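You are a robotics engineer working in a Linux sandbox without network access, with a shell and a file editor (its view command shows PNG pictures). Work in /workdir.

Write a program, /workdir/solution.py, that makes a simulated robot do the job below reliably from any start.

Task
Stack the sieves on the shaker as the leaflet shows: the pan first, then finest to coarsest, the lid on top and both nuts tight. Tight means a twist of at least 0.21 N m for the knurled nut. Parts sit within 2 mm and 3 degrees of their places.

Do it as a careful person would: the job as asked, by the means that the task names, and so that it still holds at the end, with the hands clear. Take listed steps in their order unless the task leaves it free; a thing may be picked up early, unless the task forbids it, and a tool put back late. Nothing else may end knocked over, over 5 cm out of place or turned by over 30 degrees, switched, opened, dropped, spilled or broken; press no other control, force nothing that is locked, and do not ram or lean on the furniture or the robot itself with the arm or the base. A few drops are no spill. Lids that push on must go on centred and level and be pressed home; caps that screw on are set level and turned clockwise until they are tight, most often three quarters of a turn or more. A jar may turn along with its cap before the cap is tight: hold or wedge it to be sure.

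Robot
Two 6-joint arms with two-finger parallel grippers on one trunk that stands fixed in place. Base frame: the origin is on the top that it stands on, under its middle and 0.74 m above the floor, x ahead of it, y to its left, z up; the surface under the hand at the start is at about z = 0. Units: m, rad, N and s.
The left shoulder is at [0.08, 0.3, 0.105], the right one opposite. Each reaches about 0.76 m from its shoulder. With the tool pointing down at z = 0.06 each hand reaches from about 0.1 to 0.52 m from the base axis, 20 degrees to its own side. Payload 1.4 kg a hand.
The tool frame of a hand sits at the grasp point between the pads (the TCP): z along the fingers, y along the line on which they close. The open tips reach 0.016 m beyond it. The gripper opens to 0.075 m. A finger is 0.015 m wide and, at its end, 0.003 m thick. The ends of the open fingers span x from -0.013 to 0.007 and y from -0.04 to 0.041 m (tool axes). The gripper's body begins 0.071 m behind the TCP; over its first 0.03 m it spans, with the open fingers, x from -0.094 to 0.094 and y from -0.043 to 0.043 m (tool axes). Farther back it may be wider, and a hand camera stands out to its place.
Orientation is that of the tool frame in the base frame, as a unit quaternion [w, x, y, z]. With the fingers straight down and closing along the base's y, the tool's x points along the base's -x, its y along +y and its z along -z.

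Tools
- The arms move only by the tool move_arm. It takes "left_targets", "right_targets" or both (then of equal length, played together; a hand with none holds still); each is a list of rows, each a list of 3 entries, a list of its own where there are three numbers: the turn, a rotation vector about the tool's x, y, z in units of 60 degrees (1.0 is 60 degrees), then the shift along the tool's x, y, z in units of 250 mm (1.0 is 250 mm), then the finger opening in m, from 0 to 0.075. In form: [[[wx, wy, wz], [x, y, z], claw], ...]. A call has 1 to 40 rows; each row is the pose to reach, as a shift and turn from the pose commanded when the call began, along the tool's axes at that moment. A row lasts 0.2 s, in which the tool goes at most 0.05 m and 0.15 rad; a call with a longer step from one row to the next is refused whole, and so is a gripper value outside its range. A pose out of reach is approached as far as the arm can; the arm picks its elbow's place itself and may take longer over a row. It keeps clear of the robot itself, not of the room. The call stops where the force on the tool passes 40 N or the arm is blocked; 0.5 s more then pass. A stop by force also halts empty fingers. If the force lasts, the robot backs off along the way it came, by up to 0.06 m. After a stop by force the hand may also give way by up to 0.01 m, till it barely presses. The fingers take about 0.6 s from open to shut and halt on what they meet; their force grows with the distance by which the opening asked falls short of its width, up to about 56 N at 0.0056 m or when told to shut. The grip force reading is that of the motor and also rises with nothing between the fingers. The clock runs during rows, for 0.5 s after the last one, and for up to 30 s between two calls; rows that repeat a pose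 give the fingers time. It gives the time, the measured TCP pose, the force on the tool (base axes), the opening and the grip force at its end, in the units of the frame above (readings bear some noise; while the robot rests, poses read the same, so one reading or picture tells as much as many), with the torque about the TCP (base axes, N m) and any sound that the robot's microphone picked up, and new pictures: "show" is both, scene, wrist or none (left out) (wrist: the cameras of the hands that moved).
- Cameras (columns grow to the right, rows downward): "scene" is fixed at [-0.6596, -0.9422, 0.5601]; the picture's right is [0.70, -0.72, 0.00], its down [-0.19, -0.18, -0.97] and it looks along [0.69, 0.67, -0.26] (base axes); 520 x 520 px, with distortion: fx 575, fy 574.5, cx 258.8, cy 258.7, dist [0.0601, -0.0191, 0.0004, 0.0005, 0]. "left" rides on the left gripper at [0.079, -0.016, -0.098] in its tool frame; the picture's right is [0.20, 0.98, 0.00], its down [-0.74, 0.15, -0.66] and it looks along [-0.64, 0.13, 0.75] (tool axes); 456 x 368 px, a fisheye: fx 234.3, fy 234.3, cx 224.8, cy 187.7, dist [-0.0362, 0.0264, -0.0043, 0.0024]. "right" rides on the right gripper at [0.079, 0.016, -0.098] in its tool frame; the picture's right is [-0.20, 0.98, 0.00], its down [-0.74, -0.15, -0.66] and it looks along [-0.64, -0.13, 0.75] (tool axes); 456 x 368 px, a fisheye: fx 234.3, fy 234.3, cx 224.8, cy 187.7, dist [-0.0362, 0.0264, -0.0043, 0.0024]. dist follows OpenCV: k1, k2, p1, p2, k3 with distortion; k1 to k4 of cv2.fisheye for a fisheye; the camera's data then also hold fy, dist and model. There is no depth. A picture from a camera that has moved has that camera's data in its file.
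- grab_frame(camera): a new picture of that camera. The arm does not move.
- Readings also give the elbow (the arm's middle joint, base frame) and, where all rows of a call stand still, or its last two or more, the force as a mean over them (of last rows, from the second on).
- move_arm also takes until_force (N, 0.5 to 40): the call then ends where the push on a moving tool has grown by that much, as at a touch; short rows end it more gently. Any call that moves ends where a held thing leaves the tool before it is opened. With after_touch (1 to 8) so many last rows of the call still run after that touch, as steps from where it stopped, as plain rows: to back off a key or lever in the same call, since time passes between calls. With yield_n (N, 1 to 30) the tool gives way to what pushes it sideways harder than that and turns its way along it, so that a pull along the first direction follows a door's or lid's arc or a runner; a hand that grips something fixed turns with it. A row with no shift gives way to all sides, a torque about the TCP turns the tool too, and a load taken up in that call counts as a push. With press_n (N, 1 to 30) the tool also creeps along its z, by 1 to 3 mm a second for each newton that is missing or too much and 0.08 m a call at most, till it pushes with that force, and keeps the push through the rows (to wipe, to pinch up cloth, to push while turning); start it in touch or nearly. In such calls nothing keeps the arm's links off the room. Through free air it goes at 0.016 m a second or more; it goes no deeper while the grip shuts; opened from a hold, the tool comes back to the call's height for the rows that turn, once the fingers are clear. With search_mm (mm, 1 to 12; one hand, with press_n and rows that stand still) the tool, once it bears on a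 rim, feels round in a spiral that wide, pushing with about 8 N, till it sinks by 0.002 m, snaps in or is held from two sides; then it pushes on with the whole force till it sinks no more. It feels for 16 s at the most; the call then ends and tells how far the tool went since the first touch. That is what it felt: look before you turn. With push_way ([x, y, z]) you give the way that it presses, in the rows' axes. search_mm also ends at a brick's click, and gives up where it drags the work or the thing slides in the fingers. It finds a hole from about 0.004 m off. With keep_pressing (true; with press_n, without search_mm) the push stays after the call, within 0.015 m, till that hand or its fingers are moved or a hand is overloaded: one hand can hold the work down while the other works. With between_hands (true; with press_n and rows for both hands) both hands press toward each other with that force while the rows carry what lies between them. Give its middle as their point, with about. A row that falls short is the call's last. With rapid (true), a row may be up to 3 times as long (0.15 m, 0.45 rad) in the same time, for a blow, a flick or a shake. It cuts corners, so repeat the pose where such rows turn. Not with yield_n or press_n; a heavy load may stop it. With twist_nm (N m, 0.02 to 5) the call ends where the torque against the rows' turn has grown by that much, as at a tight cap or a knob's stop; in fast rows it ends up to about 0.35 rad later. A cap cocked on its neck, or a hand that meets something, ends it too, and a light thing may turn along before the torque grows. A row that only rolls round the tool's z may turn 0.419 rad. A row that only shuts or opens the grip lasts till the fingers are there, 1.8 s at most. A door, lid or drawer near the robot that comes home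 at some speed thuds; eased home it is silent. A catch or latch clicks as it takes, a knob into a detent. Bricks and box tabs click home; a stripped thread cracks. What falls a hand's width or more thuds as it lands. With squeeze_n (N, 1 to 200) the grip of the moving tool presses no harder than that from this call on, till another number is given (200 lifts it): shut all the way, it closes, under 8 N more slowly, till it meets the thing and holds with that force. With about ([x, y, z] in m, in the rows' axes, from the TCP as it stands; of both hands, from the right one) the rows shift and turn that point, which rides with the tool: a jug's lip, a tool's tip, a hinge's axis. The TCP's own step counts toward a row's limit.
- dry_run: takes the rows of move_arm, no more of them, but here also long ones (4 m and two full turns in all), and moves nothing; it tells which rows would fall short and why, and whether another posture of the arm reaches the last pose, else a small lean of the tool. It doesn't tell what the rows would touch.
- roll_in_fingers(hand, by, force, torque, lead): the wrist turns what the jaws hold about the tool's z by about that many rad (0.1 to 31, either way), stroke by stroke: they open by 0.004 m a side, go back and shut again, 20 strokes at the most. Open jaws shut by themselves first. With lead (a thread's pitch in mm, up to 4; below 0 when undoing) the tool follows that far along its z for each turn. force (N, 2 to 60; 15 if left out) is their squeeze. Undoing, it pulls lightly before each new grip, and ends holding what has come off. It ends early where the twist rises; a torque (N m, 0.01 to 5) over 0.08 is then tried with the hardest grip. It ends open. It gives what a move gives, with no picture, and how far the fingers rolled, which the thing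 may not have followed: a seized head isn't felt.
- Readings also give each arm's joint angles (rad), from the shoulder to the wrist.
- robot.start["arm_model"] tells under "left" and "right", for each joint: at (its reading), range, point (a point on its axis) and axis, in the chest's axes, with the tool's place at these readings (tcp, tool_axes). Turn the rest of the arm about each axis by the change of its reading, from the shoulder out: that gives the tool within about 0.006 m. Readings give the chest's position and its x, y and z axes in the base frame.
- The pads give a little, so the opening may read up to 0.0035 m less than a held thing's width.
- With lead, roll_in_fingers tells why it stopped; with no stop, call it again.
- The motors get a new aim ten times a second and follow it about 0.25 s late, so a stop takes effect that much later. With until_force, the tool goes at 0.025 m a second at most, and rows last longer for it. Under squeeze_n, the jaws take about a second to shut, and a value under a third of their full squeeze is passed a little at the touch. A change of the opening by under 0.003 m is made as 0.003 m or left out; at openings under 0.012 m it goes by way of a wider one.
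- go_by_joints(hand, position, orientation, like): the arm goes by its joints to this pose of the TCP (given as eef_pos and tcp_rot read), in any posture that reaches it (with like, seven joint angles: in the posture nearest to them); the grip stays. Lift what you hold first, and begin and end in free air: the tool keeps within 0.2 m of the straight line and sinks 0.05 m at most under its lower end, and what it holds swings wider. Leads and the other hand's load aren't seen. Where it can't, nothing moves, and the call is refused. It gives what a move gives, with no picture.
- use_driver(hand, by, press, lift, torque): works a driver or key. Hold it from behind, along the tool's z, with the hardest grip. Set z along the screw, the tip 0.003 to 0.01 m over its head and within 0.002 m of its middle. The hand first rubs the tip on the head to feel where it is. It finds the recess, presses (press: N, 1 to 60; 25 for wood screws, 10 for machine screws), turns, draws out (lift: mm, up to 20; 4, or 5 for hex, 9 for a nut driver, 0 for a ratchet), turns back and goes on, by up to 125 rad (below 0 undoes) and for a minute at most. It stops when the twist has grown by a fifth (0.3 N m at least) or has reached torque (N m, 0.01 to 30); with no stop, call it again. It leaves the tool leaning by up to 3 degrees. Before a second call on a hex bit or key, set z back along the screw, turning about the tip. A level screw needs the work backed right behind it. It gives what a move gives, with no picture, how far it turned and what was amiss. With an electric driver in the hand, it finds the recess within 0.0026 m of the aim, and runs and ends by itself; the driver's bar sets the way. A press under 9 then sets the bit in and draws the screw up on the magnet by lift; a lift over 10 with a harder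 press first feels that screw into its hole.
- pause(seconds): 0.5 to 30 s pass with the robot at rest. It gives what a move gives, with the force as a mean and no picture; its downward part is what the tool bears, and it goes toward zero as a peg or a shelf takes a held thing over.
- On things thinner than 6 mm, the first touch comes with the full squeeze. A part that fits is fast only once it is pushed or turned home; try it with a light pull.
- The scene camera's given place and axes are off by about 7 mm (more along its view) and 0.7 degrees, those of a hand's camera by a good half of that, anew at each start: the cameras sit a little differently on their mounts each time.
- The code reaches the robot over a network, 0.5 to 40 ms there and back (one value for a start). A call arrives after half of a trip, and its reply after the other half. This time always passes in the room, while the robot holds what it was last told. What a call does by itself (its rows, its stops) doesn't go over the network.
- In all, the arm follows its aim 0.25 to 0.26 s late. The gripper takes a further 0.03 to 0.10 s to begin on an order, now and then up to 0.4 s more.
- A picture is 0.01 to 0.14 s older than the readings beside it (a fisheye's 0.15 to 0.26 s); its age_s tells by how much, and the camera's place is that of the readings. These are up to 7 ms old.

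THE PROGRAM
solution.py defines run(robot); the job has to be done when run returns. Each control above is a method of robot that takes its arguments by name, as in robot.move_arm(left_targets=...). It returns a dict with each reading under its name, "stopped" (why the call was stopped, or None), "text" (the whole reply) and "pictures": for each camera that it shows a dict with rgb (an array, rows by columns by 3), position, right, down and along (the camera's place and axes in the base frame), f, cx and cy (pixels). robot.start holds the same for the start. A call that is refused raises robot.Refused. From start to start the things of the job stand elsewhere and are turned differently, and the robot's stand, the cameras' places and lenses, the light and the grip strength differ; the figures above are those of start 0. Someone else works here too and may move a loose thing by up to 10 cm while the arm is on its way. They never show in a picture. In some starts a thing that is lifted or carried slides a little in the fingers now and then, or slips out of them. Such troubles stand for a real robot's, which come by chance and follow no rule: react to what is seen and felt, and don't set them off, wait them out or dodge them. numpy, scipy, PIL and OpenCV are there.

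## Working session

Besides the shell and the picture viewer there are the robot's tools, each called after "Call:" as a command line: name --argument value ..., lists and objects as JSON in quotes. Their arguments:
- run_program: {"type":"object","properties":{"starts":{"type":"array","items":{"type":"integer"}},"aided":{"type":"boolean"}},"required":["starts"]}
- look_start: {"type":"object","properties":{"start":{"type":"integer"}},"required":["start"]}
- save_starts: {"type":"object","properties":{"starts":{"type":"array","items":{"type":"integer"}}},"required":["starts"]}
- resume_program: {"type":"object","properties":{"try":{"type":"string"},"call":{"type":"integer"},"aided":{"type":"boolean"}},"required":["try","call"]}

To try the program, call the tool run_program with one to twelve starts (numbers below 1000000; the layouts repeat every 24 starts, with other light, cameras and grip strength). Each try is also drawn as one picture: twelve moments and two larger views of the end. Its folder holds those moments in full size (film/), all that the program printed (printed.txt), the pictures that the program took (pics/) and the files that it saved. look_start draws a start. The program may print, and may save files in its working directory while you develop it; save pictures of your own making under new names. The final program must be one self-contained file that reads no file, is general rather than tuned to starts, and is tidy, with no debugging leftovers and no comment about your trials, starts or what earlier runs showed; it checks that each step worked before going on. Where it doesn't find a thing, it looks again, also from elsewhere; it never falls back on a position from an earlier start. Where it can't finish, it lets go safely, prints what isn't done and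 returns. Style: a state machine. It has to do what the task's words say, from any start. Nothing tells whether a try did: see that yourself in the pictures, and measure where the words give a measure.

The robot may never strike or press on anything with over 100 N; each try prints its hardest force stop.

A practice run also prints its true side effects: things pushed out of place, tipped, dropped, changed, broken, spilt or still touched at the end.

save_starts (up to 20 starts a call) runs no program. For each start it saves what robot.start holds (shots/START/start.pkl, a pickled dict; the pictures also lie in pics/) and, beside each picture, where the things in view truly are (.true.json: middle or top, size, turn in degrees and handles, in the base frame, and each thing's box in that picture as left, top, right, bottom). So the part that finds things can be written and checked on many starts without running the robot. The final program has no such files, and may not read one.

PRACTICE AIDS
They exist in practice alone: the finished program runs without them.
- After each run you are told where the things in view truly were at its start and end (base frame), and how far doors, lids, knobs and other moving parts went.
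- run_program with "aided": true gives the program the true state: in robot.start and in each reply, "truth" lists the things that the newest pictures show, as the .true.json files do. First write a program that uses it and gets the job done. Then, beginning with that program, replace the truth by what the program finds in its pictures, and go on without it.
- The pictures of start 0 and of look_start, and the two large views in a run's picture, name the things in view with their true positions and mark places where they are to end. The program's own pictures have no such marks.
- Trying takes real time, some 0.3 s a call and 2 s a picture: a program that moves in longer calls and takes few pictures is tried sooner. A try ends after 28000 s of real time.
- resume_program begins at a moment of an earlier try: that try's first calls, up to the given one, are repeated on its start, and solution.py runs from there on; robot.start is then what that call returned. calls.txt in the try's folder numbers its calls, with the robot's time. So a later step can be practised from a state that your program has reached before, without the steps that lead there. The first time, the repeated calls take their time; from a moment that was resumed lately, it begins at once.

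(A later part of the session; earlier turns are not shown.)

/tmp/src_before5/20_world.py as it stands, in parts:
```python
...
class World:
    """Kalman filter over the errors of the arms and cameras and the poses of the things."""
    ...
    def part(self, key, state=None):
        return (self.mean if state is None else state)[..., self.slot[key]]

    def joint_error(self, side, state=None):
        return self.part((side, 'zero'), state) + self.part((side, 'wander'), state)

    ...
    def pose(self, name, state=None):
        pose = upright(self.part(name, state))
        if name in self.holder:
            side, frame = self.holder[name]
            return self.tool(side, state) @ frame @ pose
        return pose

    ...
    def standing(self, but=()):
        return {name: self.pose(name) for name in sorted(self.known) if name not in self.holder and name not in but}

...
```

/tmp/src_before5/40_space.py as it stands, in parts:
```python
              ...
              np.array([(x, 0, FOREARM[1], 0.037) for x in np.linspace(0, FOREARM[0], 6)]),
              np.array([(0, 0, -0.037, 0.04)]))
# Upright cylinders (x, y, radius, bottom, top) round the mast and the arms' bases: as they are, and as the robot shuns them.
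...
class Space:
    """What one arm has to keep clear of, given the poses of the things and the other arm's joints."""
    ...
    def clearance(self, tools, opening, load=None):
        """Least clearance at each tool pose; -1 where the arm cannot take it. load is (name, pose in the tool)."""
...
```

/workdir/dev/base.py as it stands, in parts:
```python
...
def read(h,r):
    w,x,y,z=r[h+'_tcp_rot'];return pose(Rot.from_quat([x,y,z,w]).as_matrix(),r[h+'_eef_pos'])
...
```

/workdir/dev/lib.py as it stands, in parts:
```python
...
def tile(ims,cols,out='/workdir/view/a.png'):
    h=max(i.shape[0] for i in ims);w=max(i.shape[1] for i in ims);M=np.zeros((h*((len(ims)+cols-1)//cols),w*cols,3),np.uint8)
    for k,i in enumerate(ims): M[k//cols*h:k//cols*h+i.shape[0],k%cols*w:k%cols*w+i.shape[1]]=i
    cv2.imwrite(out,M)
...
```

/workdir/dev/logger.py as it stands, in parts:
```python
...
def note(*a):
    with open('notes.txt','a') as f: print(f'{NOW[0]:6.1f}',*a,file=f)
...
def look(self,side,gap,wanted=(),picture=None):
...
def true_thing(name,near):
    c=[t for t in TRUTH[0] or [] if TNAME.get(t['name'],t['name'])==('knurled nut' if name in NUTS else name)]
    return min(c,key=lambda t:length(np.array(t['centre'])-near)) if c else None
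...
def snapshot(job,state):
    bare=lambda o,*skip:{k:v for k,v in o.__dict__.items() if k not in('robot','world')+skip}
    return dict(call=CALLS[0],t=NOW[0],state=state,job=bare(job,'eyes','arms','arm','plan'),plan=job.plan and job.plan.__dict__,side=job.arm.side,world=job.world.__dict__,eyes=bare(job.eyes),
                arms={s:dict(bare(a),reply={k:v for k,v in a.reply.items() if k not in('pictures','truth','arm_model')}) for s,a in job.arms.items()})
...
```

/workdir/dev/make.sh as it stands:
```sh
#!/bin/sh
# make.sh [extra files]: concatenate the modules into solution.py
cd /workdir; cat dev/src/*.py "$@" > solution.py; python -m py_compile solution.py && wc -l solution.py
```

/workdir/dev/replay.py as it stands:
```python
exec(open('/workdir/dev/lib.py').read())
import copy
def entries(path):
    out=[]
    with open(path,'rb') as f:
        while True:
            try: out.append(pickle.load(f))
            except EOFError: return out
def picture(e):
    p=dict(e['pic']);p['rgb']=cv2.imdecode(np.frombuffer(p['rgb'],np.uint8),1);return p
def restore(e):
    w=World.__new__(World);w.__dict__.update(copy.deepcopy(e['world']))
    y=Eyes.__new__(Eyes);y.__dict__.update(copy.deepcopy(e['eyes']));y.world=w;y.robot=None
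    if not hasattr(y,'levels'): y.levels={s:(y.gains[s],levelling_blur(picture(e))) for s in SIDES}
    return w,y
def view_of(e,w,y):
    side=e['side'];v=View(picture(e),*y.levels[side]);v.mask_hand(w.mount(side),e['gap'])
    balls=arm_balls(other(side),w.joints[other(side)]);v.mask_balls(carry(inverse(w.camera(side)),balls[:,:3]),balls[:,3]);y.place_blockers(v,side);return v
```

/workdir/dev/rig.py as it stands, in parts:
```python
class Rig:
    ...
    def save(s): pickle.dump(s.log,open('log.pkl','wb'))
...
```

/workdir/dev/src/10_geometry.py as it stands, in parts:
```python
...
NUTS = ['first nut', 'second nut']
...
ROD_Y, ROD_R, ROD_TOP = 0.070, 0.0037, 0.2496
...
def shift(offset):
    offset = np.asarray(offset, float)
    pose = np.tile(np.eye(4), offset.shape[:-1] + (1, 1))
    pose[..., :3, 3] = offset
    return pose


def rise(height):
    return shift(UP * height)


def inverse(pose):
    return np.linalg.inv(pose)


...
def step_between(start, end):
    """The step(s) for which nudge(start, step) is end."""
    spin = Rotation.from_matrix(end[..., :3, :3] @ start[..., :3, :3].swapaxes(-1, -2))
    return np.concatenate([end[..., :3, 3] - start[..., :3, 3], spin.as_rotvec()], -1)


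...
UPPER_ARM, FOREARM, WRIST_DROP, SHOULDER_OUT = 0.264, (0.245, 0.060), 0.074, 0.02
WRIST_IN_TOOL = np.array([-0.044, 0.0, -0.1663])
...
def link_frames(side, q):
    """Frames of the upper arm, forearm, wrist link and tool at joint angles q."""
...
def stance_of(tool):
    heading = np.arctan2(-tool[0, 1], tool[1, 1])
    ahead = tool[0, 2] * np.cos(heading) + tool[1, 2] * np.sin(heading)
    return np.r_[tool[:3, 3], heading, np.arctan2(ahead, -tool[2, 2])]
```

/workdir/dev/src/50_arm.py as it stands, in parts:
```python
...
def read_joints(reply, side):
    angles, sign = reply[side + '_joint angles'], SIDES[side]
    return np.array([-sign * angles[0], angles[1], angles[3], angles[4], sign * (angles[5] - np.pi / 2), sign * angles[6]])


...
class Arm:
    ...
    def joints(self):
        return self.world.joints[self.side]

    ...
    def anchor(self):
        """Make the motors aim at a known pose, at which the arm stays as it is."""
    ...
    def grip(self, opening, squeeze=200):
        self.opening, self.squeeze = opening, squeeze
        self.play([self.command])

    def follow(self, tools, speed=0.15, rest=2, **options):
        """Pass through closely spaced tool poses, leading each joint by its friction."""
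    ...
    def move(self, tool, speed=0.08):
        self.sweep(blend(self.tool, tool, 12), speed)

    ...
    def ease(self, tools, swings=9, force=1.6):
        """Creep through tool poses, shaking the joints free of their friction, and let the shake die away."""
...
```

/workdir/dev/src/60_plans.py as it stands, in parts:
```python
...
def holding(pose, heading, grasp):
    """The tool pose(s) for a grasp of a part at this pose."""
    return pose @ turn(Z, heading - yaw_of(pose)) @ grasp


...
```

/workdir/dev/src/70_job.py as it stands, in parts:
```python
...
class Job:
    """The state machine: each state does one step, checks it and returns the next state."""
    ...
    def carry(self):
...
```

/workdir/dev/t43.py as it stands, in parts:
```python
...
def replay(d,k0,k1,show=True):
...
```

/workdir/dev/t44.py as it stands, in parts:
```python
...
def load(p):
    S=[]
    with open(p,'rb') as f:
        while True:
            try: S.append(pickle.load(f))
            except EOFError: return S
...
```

```bash
cd /workdir; cat > dev/t45.py <<'E'
exec(open('/workdir/dev/replay.py').read())
np.set_printoptions(precision=4,suppress=True,linewidth=200)
R=entries('/workdir/runs/021_start15/replies.pkl');S=entries('/workdir/runs/021_start15/snaps.pkl')
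for call in (25,27,29,33,81,83,112,114,117,344,346,349,352,355):
    r=[r for r in R if r['call']==call][0]
    s=[s for s in S if s['call']<=call][-1]
    w=World.__new__(World);w.__dict__.update(s['world']);q=read_joints(r,'left');w.joints['left']=q
    qt=q+w.joint_error('left');fr=[shift(w.part(('left','base')))@f for f in link_frames('left',qt)]
    sh=w.pose('shaker');tops=carry(sh,[(0,-ROD_Y,ROD_TOP),(0,ROD_Y,ROD_TOP)])
    print(call,r['tag'],'clear',Space(w,'left',w.standing()).clearance(fr[3][None],r['left_finger_gap']), 'wrist o',fr[2][:3,3],'centre',carry(fr[3],[WRIST_IN_TOOL])[0])
    if call<300:
        for n,f in zip(('fore','wrist','tool'),fr[1:]): print('    rod top in',n,carry(inverse(f),tops)[0])
    else:
        print('    err',np.degrees(w.joint_error('left')),w.part(('left','base')),'other',np.degrees(w.joints['right']))
        print('    known',{n:w.pose(n)[:3,3].round(3) for n in w.known})
E
python dev/t45.py
```

```text
25 bring_over clear [0.0284] wrist o [0.2886 0.2658 0.3406] centre [0.2994 0.2642 0.2674]
    rod top in fore [ 0.3533 -0.0166  0.0024]
    rod top in wrist [ 0.068  -0.0166 -0.1021]
    rod top in tool [-0.0327 -0.0734 -0.1529]
27 line_up clear [0.0247] wrist o [0.2834 0.2665 0.333 ] centre [0.2995 0.2642 0.2608]
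    rod top in fore [ 0.357  -0.0166  0.0145]
    rod top in wrist [ 0.0672 -0.0166 -0.1005]
    rod top in tool [-0.0333 -0.0724 -0.1542]
29 line_up clear [0.0245] wrist o [0.2825 0.2685 0.3289] centre [0.2991 0.2663 0.2568]
    rod top in fore [ 0.3571 -0.0191  0.0205]
    rod top in wrist [ 0.0684 -0.0191 -0.0972]
    rod top in tool [-0.0337 -0.0736 -0.1583]
33 line_up clear [0.0245] wrist o [0.2825 0.2685 0.3289] centre [0.299  0.2663 0.2568]
    rod top in fore [ 0.3571 -0.0191  0.0205]
    rod top in wrist [ 0.0686 -0.0191 -0.0971]
    rod top in tool [-0.0337 -0.0737 -0.1584]
81 line_up clear [0.0221] wrist o [0.2834 0.2699 0.3288] centre [0.3007 0.2678 0.2569]
    rod top in fore [ 0.3575 -0.0213  0.0214]
    rod top in wrist [ 0.068  -0.0213 -0.0976]
    rod top in tool [-0.0337 -0.074  -0.1593]
83 line_up clear [0.0194] wrist o [0.2882 0.273  0.3266] centre [0.3036 0.2713 0.2542]
    rod top in fore [ 0.3527 -0.0263  0.0229]
    rod top in wrist [ 0.0665 -0.0263 -0.0925]
    rod top in tool [-0.0313 -0.0727 -0.1659]
112 line_up clear [0.0187] wrist o [0.2832 0.282  0.3283] centre [0.3007 0.2807 0.2564]
    rod top in fore [ 0.3573 -0.0374  0.0225]
    rod top in wrist [ 0.0679 -0.0374 -0.097 ]
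    rod top in tool [-0.0313 -0.0798 -0.1649]
114 line_up clear [0.0191] wrist o [0.2826 0.2828 0.3275] centre [0.2999 0.2815 0.2555]
    rod top in fore [ 0.3576 -0.0384  0.0238]
    rod top in wrist [ 0.0689 -0.0384 -0.0961]
    rod top in tool [-0.0319 -0.081  -0.1659]
117 lower clear [0.0172] wrist o [0.2894 0.2828 0.3164] centre [0.3046 0.2818 0.244 ]
    rod top in fore [ 0.3483 -0.0391  0.0363]
    rod top in wrist [ 0.0671 -0.0391 -0.082 ]
    rod top in tool [-0.0369 -0.0768 -0.1786]
344 lift clear [0.0257] wrist o [0.2319 0.384  0.318 ] centre [0.2203 0.3786 0.2451]
    err [-0.9458 -0.0217 -0.094  -2.0884  0.7711 -2.0751] [-0.0061  0.0018  0.0021] other [-47.3263 -16.3866 111.2111  77.5785  -0.2981   4.0107]
    known {'ring 2': array([ 0.282, -0.376,  0.   ]), 'green sieve': array([0.37 , 0.31 , 0.099]), 'lid': array([0.369, 0.31 , 0.205]), 'black sieve': array([0.37 , 0.31 , 0.177]), 'red sieve': array([0.371, 0.31 , 0.151]), 'yellow sieve': array([0.37 , 0.31 , 0.125]), 'second nut': array([0.175, 0.314, 0.07 ]), 'first nut': array([0.371, 0.38 , 0.235]), 'blue sieve': array([0.37 , 0.31 , 0.073]), 'shaker': array([0.369, 0.31 , 0.   ]), 'pan': array([0.37 , 0.31 , 0.047])}
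346 carry clear [0.02] wrist o [0.2441 0.3282 0.3262] centre [0.2299 0.3263 0.2536]
    err [-0.9646 -0.0064 -0.0171 -2.1368  0.754  -2.1054] [-0.0061  0.0018  0.0021] other [-47.3263 -16.3866 111.2111  77.5785  -0.2981   4.0107]
    known {'ring 2': array([ 0.282, -0.376,  0.   ]), 'green sieve': array([0.37 , 0.31 , 0.099]), 'lid': array([0.369, 0.31 , 0.205]), 'black sieve': array([0.37 , 0.31 , 0.177]), 'red sieve': array([0.371, 0.31 , 0.151]), 'yellow sieve': array([0.37 , 0.31 , 0.125]), 'second nut': array([0.165, 0.273, 0.081]), 'first nut': array([0.371, 0.38 , 0.235]), 'blue sieve': array([0.37 , 0.31 , 0.073]), 'shaker': array([0.369, 0.31 , 0.   ]), 'pan': array([0.37 , 0.31 , 0.047])}
349 carry clear [0.0164] wrist o [0.2458 0.3225 0.3304] centre [0.2303 0.3208 0.258 ]
    err [-0.955  -0.0173 -0.0092 -2.069   0.754  -2.0941] [-0.0061  0.0018  0.0021] other [-47.3263 -16.3866 111.2111  77.5785  -0.2981   4.0107]
    known {'ring 2': array([ 0.282, -0.376,  0.   ]), 'green sieve': array([0.37 , 0.31 , 0.099]), 'lid': array([0.369, 0.31 , 0.205]), 'black sieve': array([0.37 , 0.31 , 0.177]), 'red sieve': array([0.371, 0.31 , 0.151]), 'yellow sieve': array([0.37 , 0.31 , 0.125]), 'second nut': array([0.16 , 0.27 , 0.087]), 'first nut': array([0.371, 0.38 , 0.235]), 'blue sieve': array([0.37 , 0.31 , 0.073]), 'shaker': array([0.369, 0.31 , 0.   ]), 'pan': array([0.37 , 0.31 , 0.047])}
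352 carry clear [-1.] wrist o [0.2517 0.3026 0.3337] centre [0.2331 0.3025 0.2621]
    err [-0.9612 -0.0586 -0.1283 -2.119   0.9318 -2.0874] [-0.0061  0.0018  0.0021] other [-47.3263 -16.3866 111.2111  77.5785  -0.2981   4.0107]
    known {'ring 2': array([ 0.282, -0.376,  0.   ]), 'green sieve': array([0.37 , 0.31 , 0.099]), 'lid': array([0.369, 0.31 , 0.205]), 'black sieve': array([0.37 , 0.31 , 0.177]), 'red sieve': array([0.371, 0.31 , 0.151]), 'yellow sieve': array([0.37 , 0.31 , 0.125]), 'second nut': array([0.148, 0.265, 0.095]), 'first nut': array([0.371, 0.38 , 0.235]), 'blue sieve': array([0.37 , 0.31 , 0.073]), 'shaker': array([0.369, 0.31 , 0.   ]), 'pan': array([0.37 , 0.31 , 0.047])}
355 carry clear [-1.] wrist o [0.2546 0.2872 0.338 ] centre [0.2369 0.2885 0.2661]
    err [-0.9531 -0.0599 -0.1049 -2.0583  0.9042 -2.0801] [-0.0061  0.0018  0.0021] other [-47.3263 -16.3866 111.2111  77.5785  -0.2981   4.0107]
    known {'ring 2': array([ 0.282, -0.376,  0.   ]), 'green sieve': array([0.37 , 0.31 , 0.099]), 'lid': array([0.369, 0.31 , 0.205]), 'black sieve': array([0.37 , 0.31 , 0.177]), 'red sieve': array([0.371, 0.31 , 0.151]), 'yellow sieve': array([0.37 , 0.31 , 0.125]), 'second nut': array([0.15 , 0.26 , 0.098]), 'first nut': array([0.371, 0.38 , 0.235]), 'blue sieve': array([0.37 , 0.31 , 0.073]), 'shaker': array([0.369, 0.31 , 0.   ]), 'pan': array([0.37 , 0.31 , 0.047])}
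```

```bash
cd /workdir; python - <<'E'
from PIL import Image
im=Image.open('/workdir/runs/021_start15/film/03_102s.png').crop((200,80,440,280)).resize((960,800),Image.LANCZOS);im.save('view/a.png')
E
```

```text
(no output)
```

View /workdir/view/a.png

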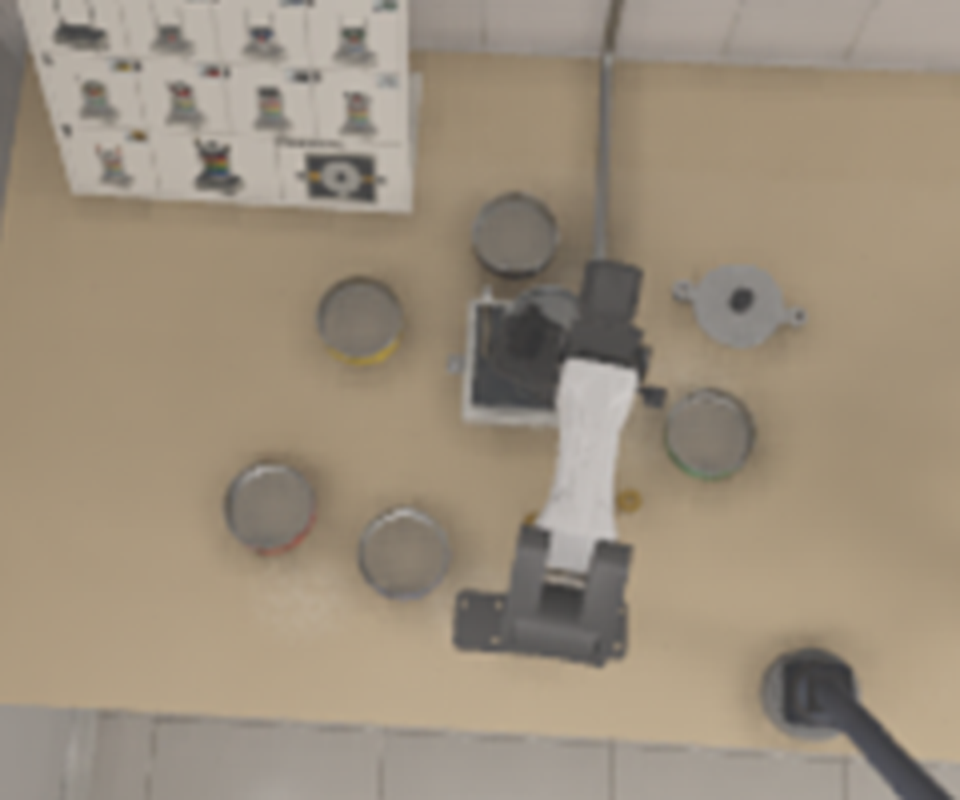

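```bash
cd /workdir; cat dev/lib.py; cat > dev/t46.py <<'E'
exec(open('/workdir/dev/lib.py').read())
import sys
from PIL import Image
tiles=[]
for s in range(24):
    st=pickle.load(open(f'/workdir/shots/{s}/start.pkl','rb'));p=st['pictures']['scene']
    print(s,p['rgb'].shape,np.round(p['position'],2),np.round(p['along'],2),p['f'])
E
python dev/t46.py
```

```text
import glob,pickle,json,time,sys,os
exec(compile(''.join(open(f).read() for f in sorted(glob.glob('/workdir/dev/src/*.py'))),'src','exec'))
np.set_printoptions(precision=4,suppress=True,linewidth=200)
def loadpic(path):
    p=json.load(open(path[:-4]+'.json'));p['rgb']=cv2.imread(path)[...,::-1].copy();return p
def overlay(v,items,sc=3,box=None,text=''):
    im=cv2.resize(np.clip(v.rgb,0,255).astype(np.uint8)[...,::-1],None,fx=sc,fy=sc,interpolation=cv2.INTER_CUBIC)
    for name,pose,edges in items:
        e=v.visible(name,pose,edges)
        if len(e)<2: continue
        px,n,st=v.project(e,pose);o,t=v.offsets(e,px,n,.8)
        for p,k in zip(px,t): cv2.circle(im,tuple(np.round(((p+.5)*sc-.5)*16).astype(int)),12,(0,255,0) if k>.45 else (0,0,255),-1,cv2.LINE_AA,4)
    if box: im=im[box[1]*sc:box[3]*sc,box[0]*sc:box[2]*sc].copy()
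    cv2.putText(im,text,(5,15),0,.5,(255,0,255),1);return im
def tile(ims,cols,out='/workdir/view/a.png'):
    h=max(i.shape[0] for i in ims);w=max(i.shape[1] for i in ims);M=np.zeros((h*((len(ims)+cols-1)//cols),w*cols,3),np.uint8)
    for k,i in enumerate(ims): M[k//cols*h:k//cols*h+i.shape[0],k%cols*w:k%cols*w+i.shape[1]]=i
    cv2.imwrite(out,M)
def getp(k): return globals()[k] if isinstance(k,str) else (CIRCLES.get(k[0]) or globals()[k[0]])[k[1]]
def setp(k,v):
    if isinstance(k,str): globals()[k]=v
    else: (CIRCLES.get(k[0]) or globals()[k[0]])[k[1]]=v
def tune(obs,free,reaches=(2.5,1.8,1.3,1,.8,.8),sd=.003,nominal=None):
    """obs: list of [view, [(name, T_world, edgefn or None)], camera pose inverse (world in cam), prior sd(6)] ; free: constants"""
    p0=np.array([getp(k) for k in free]);T0=nominal or [o[2].copy() for o in obs];n=len(free)
    for reach in reaches:
        H=np.eye(n)/sd**2;g=-(np.array([getp(k) for k in free])-p0)/sd**2;back=[];sc=[]
        for o,t0 in zip(obs,T0):
            v,items,T,ps=o;Hh=np.zeros((n+6,n+6));gg=np.zeros(n+6);tw=ts=1e-9
            for name,P,fn in items:
                pose=T@P;eye=inverse(pose)[:3,3];f=(lambda:thing_edges(name,eye)) if fn is None else fn
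                e=f();m=v.shows(carry(pose,e[:,0]),name);e0=e[m]
                if len(e0)<5: continue
                px,nr,st=v.project(e0,pose);off,tr=v.offsets(e0,px,nr,reach);J=[]
                for k in free:
                    x=getp(k);setp(k,x+1e-7);e1=f();setp(k,x)
                    J.append(((v.pixels(carry(pose,e1[m][:,0]))-px)*nr).sum(1)/1e-7 if len(e1)==len(e) else 0*off)
                M=v.motion(e0,pose,nr);M[:,3:]+=np.cross(pose[:3,3]-T[:3,3],M[:,:3]);J=np.c_[np.array(J).T.reshape(len(off),n),M];W=J.T*tr*np.minimum(st/3,1)/(1.2*reach)**2
                Hh+=W@J;gg+=W@off;tw+=tr@st;ts+=st.sum()
            S=np.linalg.inv(ps) if np.ndim(ps)==2 else np.diag(1/np.square(ps));Hh[n:,n:]+=S;gg[n:]-=S@step_between(t0,T);A=np.linalg.inv(Hh[n:,n:]);B=Hh[:n,n:]
            H+=Hh[:n,:n]-B@A@B.T;g+=gg[:n]-B@A@gg[n:];back.append((A,B,gg[n:]));sc.append(tw/ts)
        d=np.linalg.solve(H,g) if n else g
        for k,x in zip(free,d): setp(k,getp(k)+x)
        for o,(A,B,gg) in zip(obs,back): o[2]=nudge(o[2],A@(gg-B.T@d))
    e=np.sqrt(np.diag(np.linalg.inv(H))) if n else []
    print(' '.join(f"{k if isinstance(k,str) else k[0]+str(k[1])}={getp(k)*1000:.2f}({s*1000:.2f})" for k,s in zip(free,e)),'score %.2f..%.2f..%.2f'%(min(sc),np.median(sc),max(sc)))
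    return sc
def world0(side,q):
    w=World({s:np.array(q) for s in SIDES})
    w.mean[w.slot['left','zero']]=np.radians([0,-.48,.75,-3,-.68,2.45]);w.mean[w.slot['right','zero']]=np.radians([.6,-.3,.5,-2,.4,1.2])
    w.mean[w.slot['left','base']]=[-.011,.0038,0];w.mean[w.slot['right','base']]=[-.005,0,0]
    w.mean[w.slot['left','mount']]=np.array([-2.6,0,-.2,-5,2.5,1.8])/1000;w.mean[w.slot['right','mount']]=np.array([1.7,-2.9,3.1,1,2.5,-6.4])/1000
    return w
TNAME={'sieve pan':'pan','clamp lid':'lid'}
def truth_poses(truth):
    out={};nuts=list(NUTS)
    for t in truth:
        n=TNAME.get(t['name'],t['name'])
        if n=='knurled nut': n=nuts.pop(0)
        if n not in PARTS: continue
        h=NUT_H if n in NUTS else KNOB_TOP if n=='lid' else RING_H
        z=t['centre'][2]-h/2
        out[n]=upright([*t['centre'][:2],0 if abs(z)<.0015 else z,0,0,np.radians(t['yaw']) if n=='lid' else 0])
    return out
def pcov(pose,lat=.003,rot=.02): return np.diag([lat**2]*3+[rot**2]*3)
def circ(*names): return [(n,i) for n in names for i in (0,1)]
0 (520, 520, 3) [-0.66 -0.94  0.56] [ 0.69  0.67 -0.26] 575.0
1 (520, 520, 3) [-0.46 -0.51  0.58] [ 0.69  0.62 -0.37] 433.4
2 (520, 520, 3) [-0.31 -0.68  0.41] [ 0.57  0.79 -0.21] 445.4
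3 (520, 520, 3) [-0.15 -0.71  0.63] [ 0.41  0.8  -0.45] 538.3
4 (520, 520, 3) [-0.42 -0.94  0.74] [ 0.48  0.78 -0.4 ] 642.8
5 (520, 520, 3) [-0.61 -0.97  0.53] [ 0.68  0.69 -0.25] 621.7
6 (520, 520, 3) [ 0.07 -0.01  1.24] [ 0.18 -0.13 -0.98] 443.7
7 (520, 520, 3) [-0.11  0.02  1.59] [ 0.3   0.09 -0.95] 647.1
8 (520, 520, 3) [-1.06 -1.21  1.5 ] [ 0.56  0.59 -0.58] 687.9
9 (520, 520, 3) [-1.17 -1.65  0.65] [ 0.64  0.74 -0.2 ] 687.9
10 (520, 520, 3) [-0.12 -0.06  1.53] [ 0.28  0.03 -0.96] 652.8
11 (520, 520, 3) [0.02 0.05 1.21] [ 0.24  0.1  -0.96] 451.5
12 (520, 520, 3) [-0.44 -0.51  0.63] [ 0.65  0.65 -0.4 ] 405.6
13 (520, 520, 3) [-0.14 -0.43  0.98] [ 0.42  0.48 -0.77] 565.9
14 (520, 520, 3) [-0.86 -1.26  0.65] [ 0.65  0.72 -0.25] 687.9
15 (520, 520, 3) [-0.05  0.37  1.31] [ 0.22  0.01 -0.97] 366.9
16 (520, 520, 3) [-0.09  0.03  1.21] [ 0.32 -0.04 -0.95] 510.0
17 (520, 520, 3) [-0.93 -1.04  0.83] [ 0.67  0.66 -0.33] 687.9
18 (520, 520, 3) [-0.08 -0.    0.63] [ 0.56 -0.01 -0.83] 235.9
19 (520, 520, 3) [-0.07 -0.45  1.04] [ 0.33  0.42 -0.85] 427.8
20 (520, 520, 3) [0.04 0.01 1.24] [ 0.19  0.14 -0.97] 457.1
21 (520, 520, 3) [-0.11  0.26  1.5 ] [ 0.28 -0.25 -0.93] 507.7
22 (520, 520, 3) [-0.22  0.04  1.52] [ 0.35  0.05 -0.94] 687.9
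23 (520, 520, 3) [0.03 0.3  1.22] [ 0.21 -0.19 -0.96] 403.5
```

```bash
cd /workdir; cat > dev/t46.py <<'E'
exec(open('/workdir/dev/lib.py').read())
ims=[]
def proj(p,P):
    R=np.array([p['right'],p['down'],p['along']]);c=(P-np.array(p['position']))@R.T
    K=np.array([[p['f'],0,p['cx']],[0,p.get('fy',p['f']),p['cy']],[0,0,1]])
    return cv2.projectPoints(c.reshape(-1,1,3),np.zeros(3),np.zeros(3),K,np.array(p.get('dist',[0]*5),float))[0][:,0],c[:,2]
for s,side in ((2,'right'),(3,'right'),(13,'left'),(6,'right')):
    st=pickle.load(open(f'/workdir/shots/{s}/start.pkl','rb'));p=st['pictures']['scene']
    q=read_joints(st,side);fr=link_frames(side,q);sc=5
    im=cv2.resize(p['rgb'][...,::-1].copy(),None,fx=sc,fy=sc,interpolation=cv2.INTER_CUBIC)
    im=np.clip(255*(im/255.)**.6,0,255).astype(np.uint8)
    def draw(P,col):
        px,_=proj(p,P);cv2.polylines(im,[((px+.5)*sc).astype(np.int32)],False,col,1,cv2.LINE_AA)
    a=np.linspace(0,2*np.pi,30)
    for x in (0.04,.09): draw(carry(fr[2],np.c_[x+0*a,.029*np.cos(a),-.074+.029*np.sin(a)]),(0,255,0))
    draw(carry(fr[2],[(0,0,0),(0,0,-.074),(.09,0,-.074)]),(0,0,255))
    draw(np.array([f[:3,3] for f in fr[:3]]),(0,0,255))
    draw(carry(fr[3],[WRIST_IN_TOOL,(-.044,0,0),(0,0,0)]),(0,0,255))
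    c=(proj(p,carry(fr[2],[(0,0,-.07)]))[0][0]*sc).astype(int);c=np.clip(c,350,520*sc-350)
    ims.append(im[c[1]-350:c[1]+350,c[0]-350:c[0]+350])
tile(ims,2)
E
python dev/t46.py
```

```text
(no output)
```

View /workdir/view/a.png

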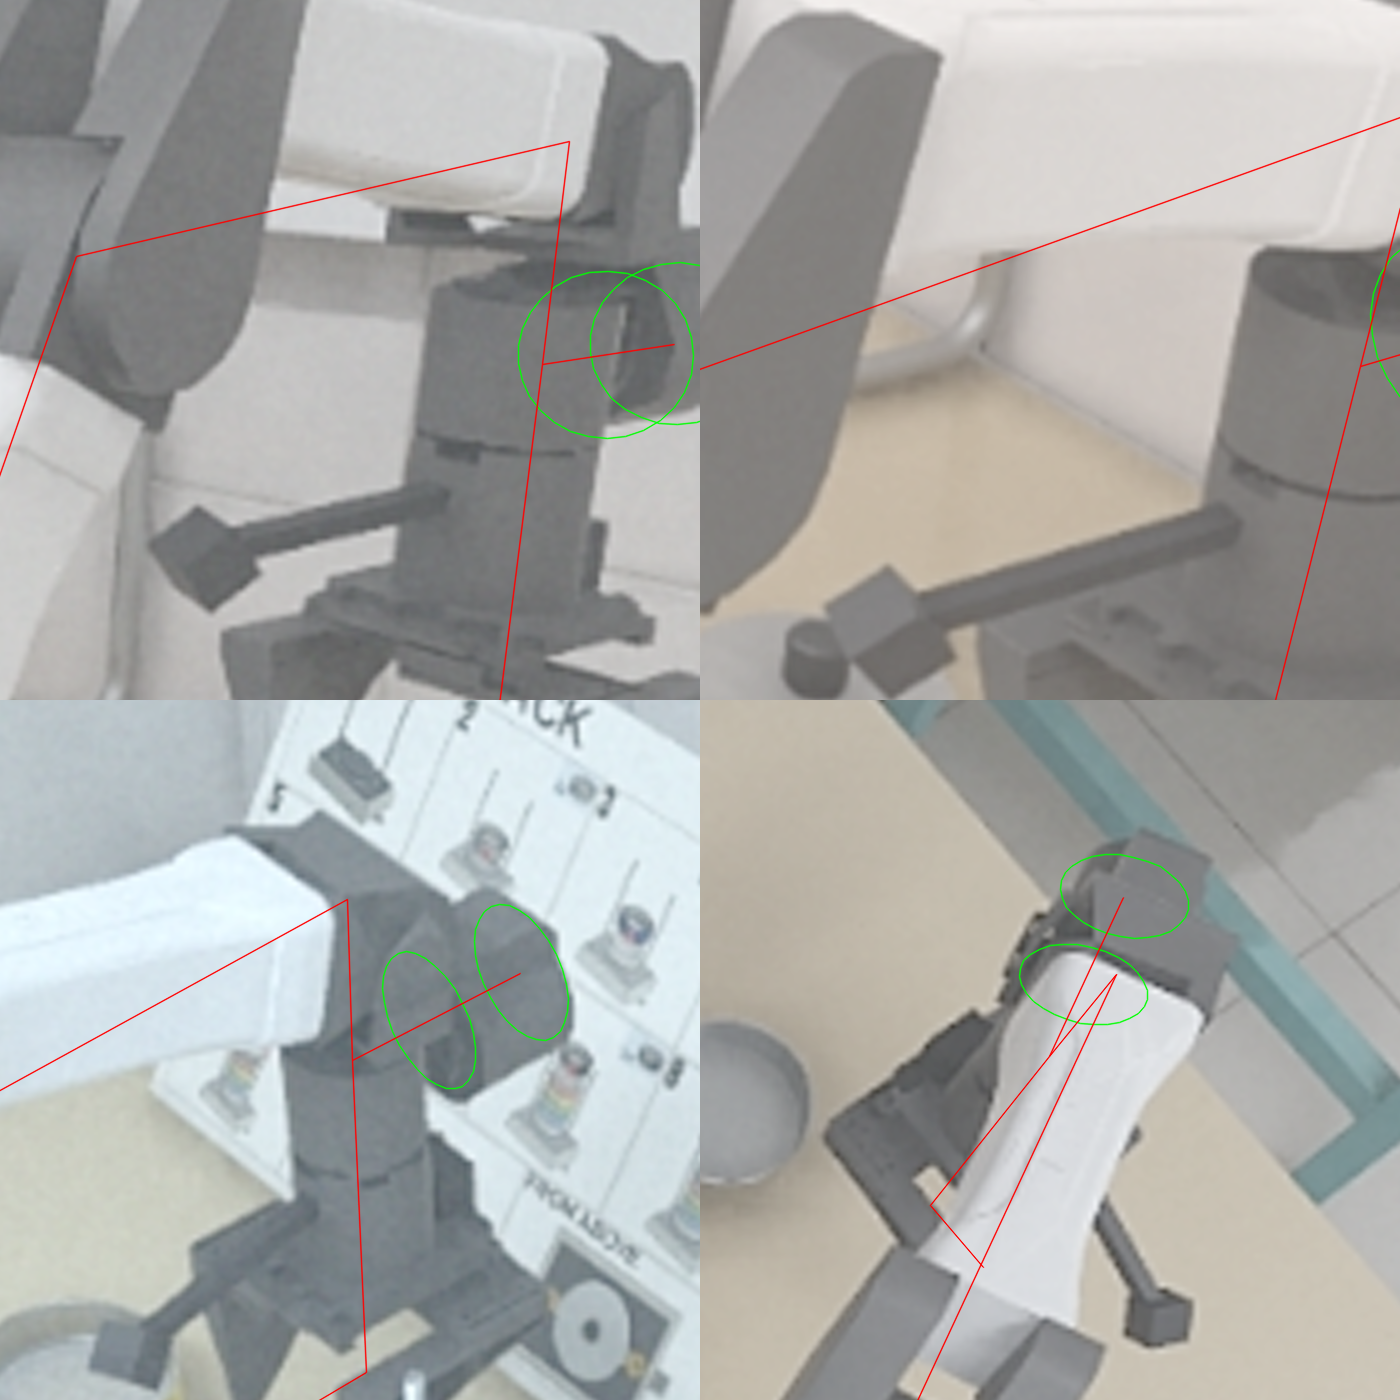

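```bash
cd /workdir; export OMP_NUM_THREADS=1 OPENBLAS_NUM_THREADS=1; python - <<'E'
p='dev/src/40_space.py';s=open(p).read()
s=s.replace("""              np.array([(0, 0, -0.037, 0.04)]))""","""              np.array([(0, 0, -0.037, 0.04), (0.045, 0, -0.06, 0.038), (0.076, 0, -WRIST_DROP, 0.035)]))""")
open(p,'w').write(s)
E
cat dev/t34.py; (timeout 550 python dev/t34.py > view/t34.txt 2>&1 &) ; grep -n "turned\|reach_nut\|est z" runs/021_start0/notes.txt | cut -c1-250 | awk 'NR>30 && NR<52 || NR>78'
```

```text
exec(open('/workdir/dev/lib.py').read())
SH={0:(.368,.010),1:(.36,.105),2:(.320,.112),3:(.37,.207),4:(.374,.209),5:(.37,.01),6:(.369,-.184),7:(.374,.105),8:(.365,.062),9:(.37,.01),10:(.37,-.04),11:(.373,.11),12:(.374,.212),13:(.378,.109),14:(.36,.01),15:(.372,.31),16:(.369,-.091),17:(.37,.209),18:(.36,.01),19:(.37,.06),20:(.361,.103),21:(.38,-.09),22:(.355,.11),23:(.37,.01)}
def layout(st):
    T={};nuts=[]
    for f in glob.glob(f'/workdir/shots/{st}/pics/*.true.json'):
        tr=json.load(open(f));tr=tr if isinstance(tr,list) else tr.get('things',tr)
        for n,P in truth_poses(tr).items():
            if n in NUTS:
                if all(length(P[:2,3]-Q[:2,3])>.01 for Q in nuts): nuts.append(P)
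            else: T[n]=P
    T.update(zip(NUTS,nuts));return T
def mkworld(st):
    w=World({s:np.zeros(6) for s in SIDES})
    for s in SIDES: w.joints[s]=backward(s,stance_pose(vantage(s,sight(s,.2,.8 if SH[st][1]>-.1 or s=='right' else .2))))
    for n,P in layout(st).items(): w.put(n,P,[0]*6);w.sites.append(P[:2,3])
    w.put('shaker',shift([*SH[st],0]),[0]*6);return w
if __name__=='__main__':
  for st in map(int,sys.argv[1:]):
    w=mkworld(st);rods=[1,-1];out=f'{st}:';t=time.time()
    for n in PARTS:
        if n not in w.known: continue
        for k in range(3):
            p=Planner(w,n,w.joints).best(rods if n in NUTS else (0,))
            if p is None: out+=f' {n[:3]}:NONE';break
            out+=f' {n[:3]}:{p.side[0].upper()}{stance_of(p.grasp)[4]:.1f}/{p.ease:.1f}'+('' if p.spot is None else f'>{p.spot.round(2)}')
            if p.spot is None: break
            w.put(n,shift([*p.spot,0])@turn(Z,yaw_of(w.pose(n))+p.place_heading-p.heading),[0]*6)
        rod=p.rod if p else (rods[0] if n in NUTS else 0)
        w.put(n,w.pose('shaker')@seat_in_shaker(n,rod),[0]*6)
        if rod: rods.remove(rod)
    print(out,f'{time.time()-t:.0f}s',flush=True)
284: 984.9 25 10 gap 0.0271 0.0271 gf 11.5 turned 59.2 lag 0.8 [ 0.1 -2.5  0.2] [-1.5 -0.8  0.6] [-0.09, 0.02, 0.05] [-1.7, -0.9, 0.2] None (0.237, -128.0) ([0.368, 0.009, 0.224], 0)
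285: 994.0 26 10 gap 0.0271 0.0271 gf 6.5 turned 59.5 lag 0.6 [ 0.7 -2.1  0.1] [-1.6 -0.1  0.5] [-0.02, -0.01, 0.04] [-0.9, -1.2, -0.5] None (0.236, 172.0) ([0.368, 0.009, 0.224], 0)
286:1003.7 27 10 gap 0.0267 0.0271 gf 11.4 turned 59.6 lag 0.6 [ 0.1 -0.8  0.3] [-0.6  0.   0.8] [-0.12, -0.01, 0.06] [-0.3, -1.0, -0.1] None (0.236, 112.0) ([0.368, 0.009, 0.224], 0)
287:1013.5 28 10 gap 0.0267 0.0271 gf 11.7 turned 59.8 lag 0.2 [ 0.6 -1.8  0.2] [-0.8 -0.3  1.3] [-0.09, 0.0, 0.06] [-1.0, -1.9, -0.1] None (0.236, 51.0) ([0.368, 0.009, 0.224], 0)
288:1023.3 29 10 gap 0.0267 0.0267 gf 11.8 turned 59.7 lag 0.4 [ 0.2 -1.6  1. ] [-0.9 -0.6  0.6] [-0.1, -0.02, 0.06] [-0.2, -1.9, 0.0] None (0.236, -9.0) ([0.368, 0.009, 0.224], 0)
289:1033.0 30 10 gap 0.0267 0.0271 gf 10.9 turned 59.7 lag 0.5 [ 0.1 -1.8  0.5] [-1.2 -0.4  0.5] [-0.08, 0.01, 0.05] [-1.6, -1.1, -0.3] None (0.235, -69.0) ([0.368, 0.009, 0.224], 0)
290:1042.2 31 10 gap 0.0271 0.0271 gf 5.9 turned 59.7 lag 0.5 [-0.1 -1.8  1.2] [-1.5 -0.   1.5] [-0.02, 0.01, 0.04] [-1.6, -0.7, 0.1] None (0.235, -129.0) ([0.368, 0.009, 0.224], 0)
291:1052.0 32 10 gap 0.0267 0.0267 gf 10.9 turned 59.7 lag 0.4 [ 0.3 -1.6  1.3] [-1.1 -0.3  1.9] [-0.09, 0.02, 0.05] [-0.8, -2.1, 0.0] None (0.235, 171.0) ([0.368, 0.009, 0.224], 0)
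293:1056.1 est z 0.2276718001352687 0.22787367166654232
294:1061.9 33 10 gap 0.0271 0.0271 gf 6.5 turned 59.9 lag 0.3 [-0.7 -1.7  0.2] [-1.2 -0.1  0.7] [0.0, 0.0, 0.08] [-0.8, -1.6, -0.9] None (0.235, 111.0) ([0.368, 0.009, 0.224], 0)
295:1071.6 34 10 gap 0.0267 0.0267 gf 11.7 turned 59.7 lag 0.4 [ 0.3 -2.   0.9] [-0.9 -0.6  2. ] [-0.13, 0.02, 0.09] [-0.2, -1.5, -0.9] None (0.235, 51.0) ([0.368, 0.009, 0.224], 0)
296:1080.7 35 10 gap 0.0271 0.0271 gf 6.9 turned 59.8 lag 0.3 [ 0.6 -0.8  0.6] [ 0.2 -0.6  1.2] [0.01, -0.01, 0.09] [-1.0, -1.6, -0.1] None (0.234, -8.0) ([0.368, 0.009, 0.224], 0)
297:1090.0 36 15 gap 0.0267 0.0267 gf 15.3 turned 59.1 lag 0.9 [-0.  -1.6  1.3] [-1.   0.   1.9] [-0.12, 0.03, 0.17] [-1.4, -1.4, 0.1] None (0.234, -67.0) ([0.368, 0.009, 0.225], 1)
298:1099.3 37 20 gap 0.0267 0.0267 gf 16.5 turned 59.8 lag 0.3 [ 0.2 -1.4  0.6] [ 2.2 -0.1  1.6] [0.09, 0.0, 0.16] [0.8, -2.6, -0.3] None (0.234, -102.0) ([0.368, 0.009, 0.225], 1)
299:1108.5 38 25 gap 0.0267 0.0264 gf 22.4 turned 59.4 lag 0.7 [ 0.1 -1.7  1.3] [2.8 0.  2.5] [0.02, -0.01, 0.22] [-0.2, -1.4, -0.9] None (0.234, -130.0) ([0.368, 0.009, 0.225], 1)
301:1111.3 est z 0.22582510001933812
303:1111.3 > reach_nut #490 second nut left tilt 0.70 h -0.09->-1.13 ease 0.59 0 None
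307:1136.2 0 10 gap 0.0274 0.0271 gf 6.3 turned 59.5 lag 0.7 [-0.1  1.1 -2.7] [ 0.9  1.3 -3.4] [-0.02, 0.03, 0.04] [-1.8, -0.8, -0.6] None (0.242, -139.0) ([0.368, 0.009, 0.225], 1)
309:1140.3 est z 0.2332812623527627 0.23403694511332213
310:1146.6 1 10 gap 0.0267 0.0271 gf 11.7 turned 59.7 lag 0.6 [ 0.5 -0.4 -0.4] [ 0.9  0.7 -0.6] [-0.02, 0.11, 0.07] [-1.2, 0.3, 1.1] None (0.242, 161.0) ([0.368, 0.009, 0.225], 1)
311:1156.6 2 10 gap 0.0271 0.0267 gf 11.5 turned 59.6 lag 0.6 [0.1 0.1 0.6] [ 1.   1.2 -0. ] [-0.06, 0.09, 0.04] [-1.2, 0.9, 0.3] None (0.241, 101.0) ([0.368, 0.009, 0.225], 1)
342:1395.2 27 10 gap 0.0274 0.0274 gf 7.0 turned 59.4 lag 0.9 [-0.   0.1 -0.1] [ 1.1  1.2 -0.6] [-0.01, 0.07, 0.11] [-1.7, 0.9, 0.3] None (0.236, 49.0) ([0.368, 0.009, 0.225], 1)
343:1404.3 28 10 gap 0.0274 0.0274 gf 14.0 turned 59.3 lag 0.9 [-0.2 -0.7  0.4] [ 0.4  0.9 -0.8] [-0.04, 0.12, 0.08] [-1.6, 1.1, -0.1] None (0.236, -11.0) ([0.368, 0.009, 0.224], 1)
344:1413.5 29 10 gap 0.0277 0.0277 gf 7.3 turned 59.6 lag 0.7 [ 0.2 -0.7  1. ] [ 0.7  0.7 -0.3] [-0.03, 0.07, 0.09] [-1.4, 1.4, 0.6] None (0.236, -69.0) ([0.368, 0.009, 0.224], 1)
345:1422.8 30 10 gap 0.0274 0.0274 gf 10.2 turned 59.1 lag 1.3 [-0.5 -0.1 -0. ] [ 0.9  1.  -0.3] [-0.03, 0.09, 0.11] [-2.2, 1.5, 0.1] None (0.236, -128.0) ([0.368, 0.009, 0.224], 1)
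346:1431.7 31 10 gap 0.0277 0.0277 gf 6.1 turned 59.7 lag 0.7 [-1.  -0.1  0.1] [ 1.1  1.3 -0.7] [0.02, 0.03, 0.07] [-1.5, 0.6, -0.3] None (0.235, 177.0) ([0.368, 0.009, 0.224], 0)
347:1440.9 32 10 gap 0.0274 0.0274 gf 10.1 turned 59.7 lag 0.7 [-0.3 -0.2 -0.1] [ 0.5  0.7 -0.2] [0.0, 0.02, 0.13] [-1.9, 1.4, -0.2] None (0.235, 119.0) ([0.368, 0.009, 0.224], 0)
349:1444.9 est z 0.22786310761963954 0.2274195368838614
350:1450.8 33 10 gap 0.0277 0.0271 gf 10.2 turned 58.8 lag 1.5 [-0.8  0.3 -0.9] [-0.5  3.  -0.6] [-0.03, 0.06, 0.15] [-1.9, 2.1, 0.5] None (0.235, 72.0) ([0.368, 0.009, 0.224], 0)
351:1460.0 34 10 gap 0.0271 0.0274 gf 8.5 turned 59.5 lag 0.9 [-0.2 -0.4  0.1] [ 1.3  0.7 -0.5] [-0.04, 0.01, 0.08] [-1.7, 0.7, 0.1] None (0.235, 61.0) ([0.368, 0.009, 0.224], 0)
352:1469.6 35 10 gap 0.0274 0.0271 gf 8.8 turned 59.5 lag 0.7 [-0.4 -0.5 -0.1] [ 2.6 -1.9 -0.8] [0.0, 0.06, 0.16] [-1.2, 0.3, -0.1] None (0.235, 42.0) ([0.368, 0.009, 0.224], 0)
353:1479.3 36 10 gap 0.0271 0.0274 gf 9.5 turned 59.6 lag 0.7 [-0.7 -0.4  0.5] [ 2.4 -1.8 -0.2] [-0.01, -0.01, 0.13] [-1.2, 0.0, -0.4] None (0.235, 17.0) ([0.368, 0.009, 0.224], 0)
354:1488.5 37 15 gap 0.0271 0.0271 gf 14.5 turned 59.3 lag 1.1 [-0.4 -0.3 -0. ] [ 1.   0.3 -0.7] [-0.02, 0.02, 0.15] [-2.0, 0.0, -0.6] None (0.235, 1.0) ([0.368, 0.009, 0.224], 0)
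355:1498.1 38 20 gap 0.0274 0.0267 gf 16.0 turned 59.1 lag 1.0 [-0.4 -0.5 -0.6] [ 2.4 -1.9 -1.3] [0.04, 0.07, 0.28] [-1.2, 0.4, 0.1] None (0.235, -17.0) ([0.368, 0.009, 0.224], 0)
356:1507.1 39 25 gap 0.0267 0.0267 gf 21.2 turned 58.8 lag 1.7 [-0.8  0.1 -1.1] [ 2.  -1.4 -1.7] [0.01, 0.15, 0.28] [0.5, -1.1, 0.1] None (0.235, -45.0) ([0.368, 0.009, 0.224], 0)
357:1516.2 40 30 gap 0.0267 0.0271 gf 28.0 turned 59.2 lag 1.3 [ 0.  -0.2  0.7] [ 2. -1.  0.] [0.03, 0.04, 0.25] [-1.4, 0.3, -0.3] None (0.235, -69.0) ([0.368, 0.01, 0.224], 0)
359:1520.5 est z 0.2275491277172223 0.22653694511332212
360:1525.6 41 40 gap 0.0271 0.0267 gf 30.5 turned 58.8 lag 1.5 [-0.5  0.1 -0.1] [ 0.9 -0.6 -0.3] [-0.03, -0.02, 0.24] [-2.3, 0.1, 0.7] None (0.234, -86.0) ([0.368, 0.01, 0.224], 0)
362:1528.4 est z 0.2271101777277797
```

```bash
cd /workdir; export OMP_NUM_THREADS=1 OPENBLAS_NUM_THREADS=1; cat > dev/x23.py <<'E'
def say(self,tag,tool,st):
    arm=self.arm;r=arm.reply;t=true_thing(self.plan.name,self.world.pose(self.plan.name)[:3,3]);lid=true_thing('lid',np.zeros(3))
    note(tag,f'gap {arm.gap} gf',r[arm.side+'_grasp_force'],f'h {np.degrees(stance_of(arm.tool)[3]):.1f} lag {np.degrees(stance_of(arm.tool)[3]-stance_of(tool)[3]):.1f}',(step_between(tool,arm.tool)[:3]*1000).round(1),r[arm.side+'_ft_torque'],r[arm.side+'_wrist_force'],st,t and (t['centre'][2],t['yaw']),lid and (lid['centre'],lid['tilt']))
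def turn_nut(self):
    plan,arm=self.plan,self.arm;TAG[0]='turn'
    axis=self.world.pose(plan.name);tools=holding(axis,np.linspace(plan.heading,plan.place_heading,19),plan.grasp)
    if plan.name==NUTS[0]:
        for tw in (.1,.15,.2,.25,.3,.35,.4,.5):
            arm.grip(0);say(self,'grip',tools[0],None)
            st=arm.follow(tools,speed=.06,twist_nm=tw);say(self,f'tw {tw}',tools[-1],st);note(arm.reply['text'][:300].replace('\n',' | '))
            arm.grip(.045);say(self,'open',tools[-1],None)
            if not arm.anchored: arm.anchor()
            arm.follow(holding(axis,np.linspace(stance_of(arm.tool)[3],plan.heading,10),plan.grasp));arm.ease(tools[0],4,1.3)
    else:
        for k in range(6):
            arm.grip(0);say(self,'grip',tools[0],None)
            for i in range(0,18,3):
                st=arm.follow(tools[i:i+4],speed=.06);say(self,f'step {k} {i}',tools[i+3],st)
            arm.grip(.045);say(self,'open',tools[-1],None)
            if not arm.anchored: arm.anchor()
            arm.follow(tools[::-1]);arm.ease(tools[0],4,1.3)
    arm.move(rise(.04)@arm.tool);self.look();self.tight.add(plan.name)
    return self.next_nut
Job.turn_nut=turn_nut
def again(self):
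    self.tight=set();return self.next_nut
Job.again=again
E
cat > dev/mkresume.py <<'E'
# mkresume.py run call [state [state to go on with]] -> dev/resume.py
import pickle,sys,base64,zlib
S=[]
with open(f'/workdir/runs/{sys.argv[1]}/snaps.pkl','rb') as f:
    while True:
        try: S.append(pickle.load(f))
        except EOFError: break
c=[s for s in S if s['call']==int(sys.argv[2]) and (len(sys.argv)<4 or s['state']==sys.argv[3])][0]
print(c['call'],c['t'],c['state'])
if len(sys.argv)>4: c['state']=sys.argv[4]
open('/workdir/dev/resume.py','w').write('RESUME[0]=%r\n'%base64.b64encode(zlib.compress(pickle.dumps(c))))
E
python dev/mkresume.py 021_start0 671 next_nut again; ./dev/make.sh dev/logger.py dev/resume.py dev/x23.py; (timeout 1500 python dev/t34.py $(seq 0 23) > view/t34.txt 2>&1 &)
```

```text
671 1528.4 next_nut
2028 solution.py
```

Call:
resume_program --try "021_start0" --call 671 --aided true

```text
start 0: the program crashed; ended at 1528 s after 0 calls; force stops 0; side effects: none; picture: runs/022_start0/film.png
truly, at the start (base frame, m): sieve pan middle [0.405, -0.407, 0.017], turned 177.0 degrees; blue sieve middle [0.236, 0.183, 0.017], turned -61.0 degrees; green sieve middle [0.299, -0.246, 0.017], turned -84.0 degrees; yellow sieve middle [0.392, 0.381, 0.017], turned -91.0 degrees; red sieve middle [0.248, 0.393, 0.017], turned -2.0 degrees; black sieve middle [0.432, 0.231, 0.017], turned -131.0 degrees; clamp lid middle [0.486, -0.186, 0.019], turned 100.0 degrees; knurled nut middle [0.3, -0.147, 0.008], turned -75.0 degrees; knurled nut middle [0.25, 0.032, 0.008], turned -48.0 degrees; leaflet middle [0.67, 0.312, 0.133], turned -90.0 degrees
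truly, at the end (base frame, m): sieve pan middle [0.368, 0.01, 0.064], turned -159.0 degrees; blue sieve middle [0.369, 0.01, 0.09], turned -139.0 degrees; green sieve middle [0.369, 0.01, 0.116], turned 14.0 degrees; yellow sieve middle [0.369, 0.01, 0.142], turned -180.0 degrees; red sieve middle [0.369, 0.009, 0.168], turned -159.0 degrees; black sieve middle [0.368, 0.01, 0.194], turned 133.0 degrees; clamp lid middle [0.368, 0.01, 0.224], turned 90.0 degrees; knurled nut middle [0.368, 0.08, 0.234], turned -86.0 degrees; knurled nut middle [0.368, -0.06, 0.234], turned -130.0 degrees; leaflet middle [0.67, 0.312, 0.133], turned -90.0 degrees
Traceback (most recent call last):
  File "solution.py", line 2000, in run
    job.run()
    ~~~~~~~^^
  File "solution.py", line 1501, in run
    state = state()
  File "solution.py", line 1981, in g
    if name!='turn_nut': dump('snaps.pkl',snapshot(self,name))
                         ~~~~^^^^^^^^^^^^^^^^^^^^^^^^^^^^^^^^^
  File "solution.py", line 1932, in dump
    with open(f,'ab') as h: pickle.dump(e,h)
                            ~~~~~~~~~~~^^^^^
_pickle.PicklingError: Can't pickle <class '<run_path>.Job'>: import of module '<run_path>' failed
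```

```bash
cd /workdir; sed -i "s/job=bare(job,'eyes','arms','arm','plan')/job=bare(job,'eyes','arms','arm','plan','wake')/" dev/logger.py; ./dev/make.sh dev/logger.py dev/resume.py dev/x23.py; cat runs/022_start0/notes.txt
```

```text
2028 solution.py
1528.4 resumed 1528.5 1528.4 [array([0., 0., 0., 0., 0., 0.]), array([0., 0., 0., 0., 0., 0.])]
```

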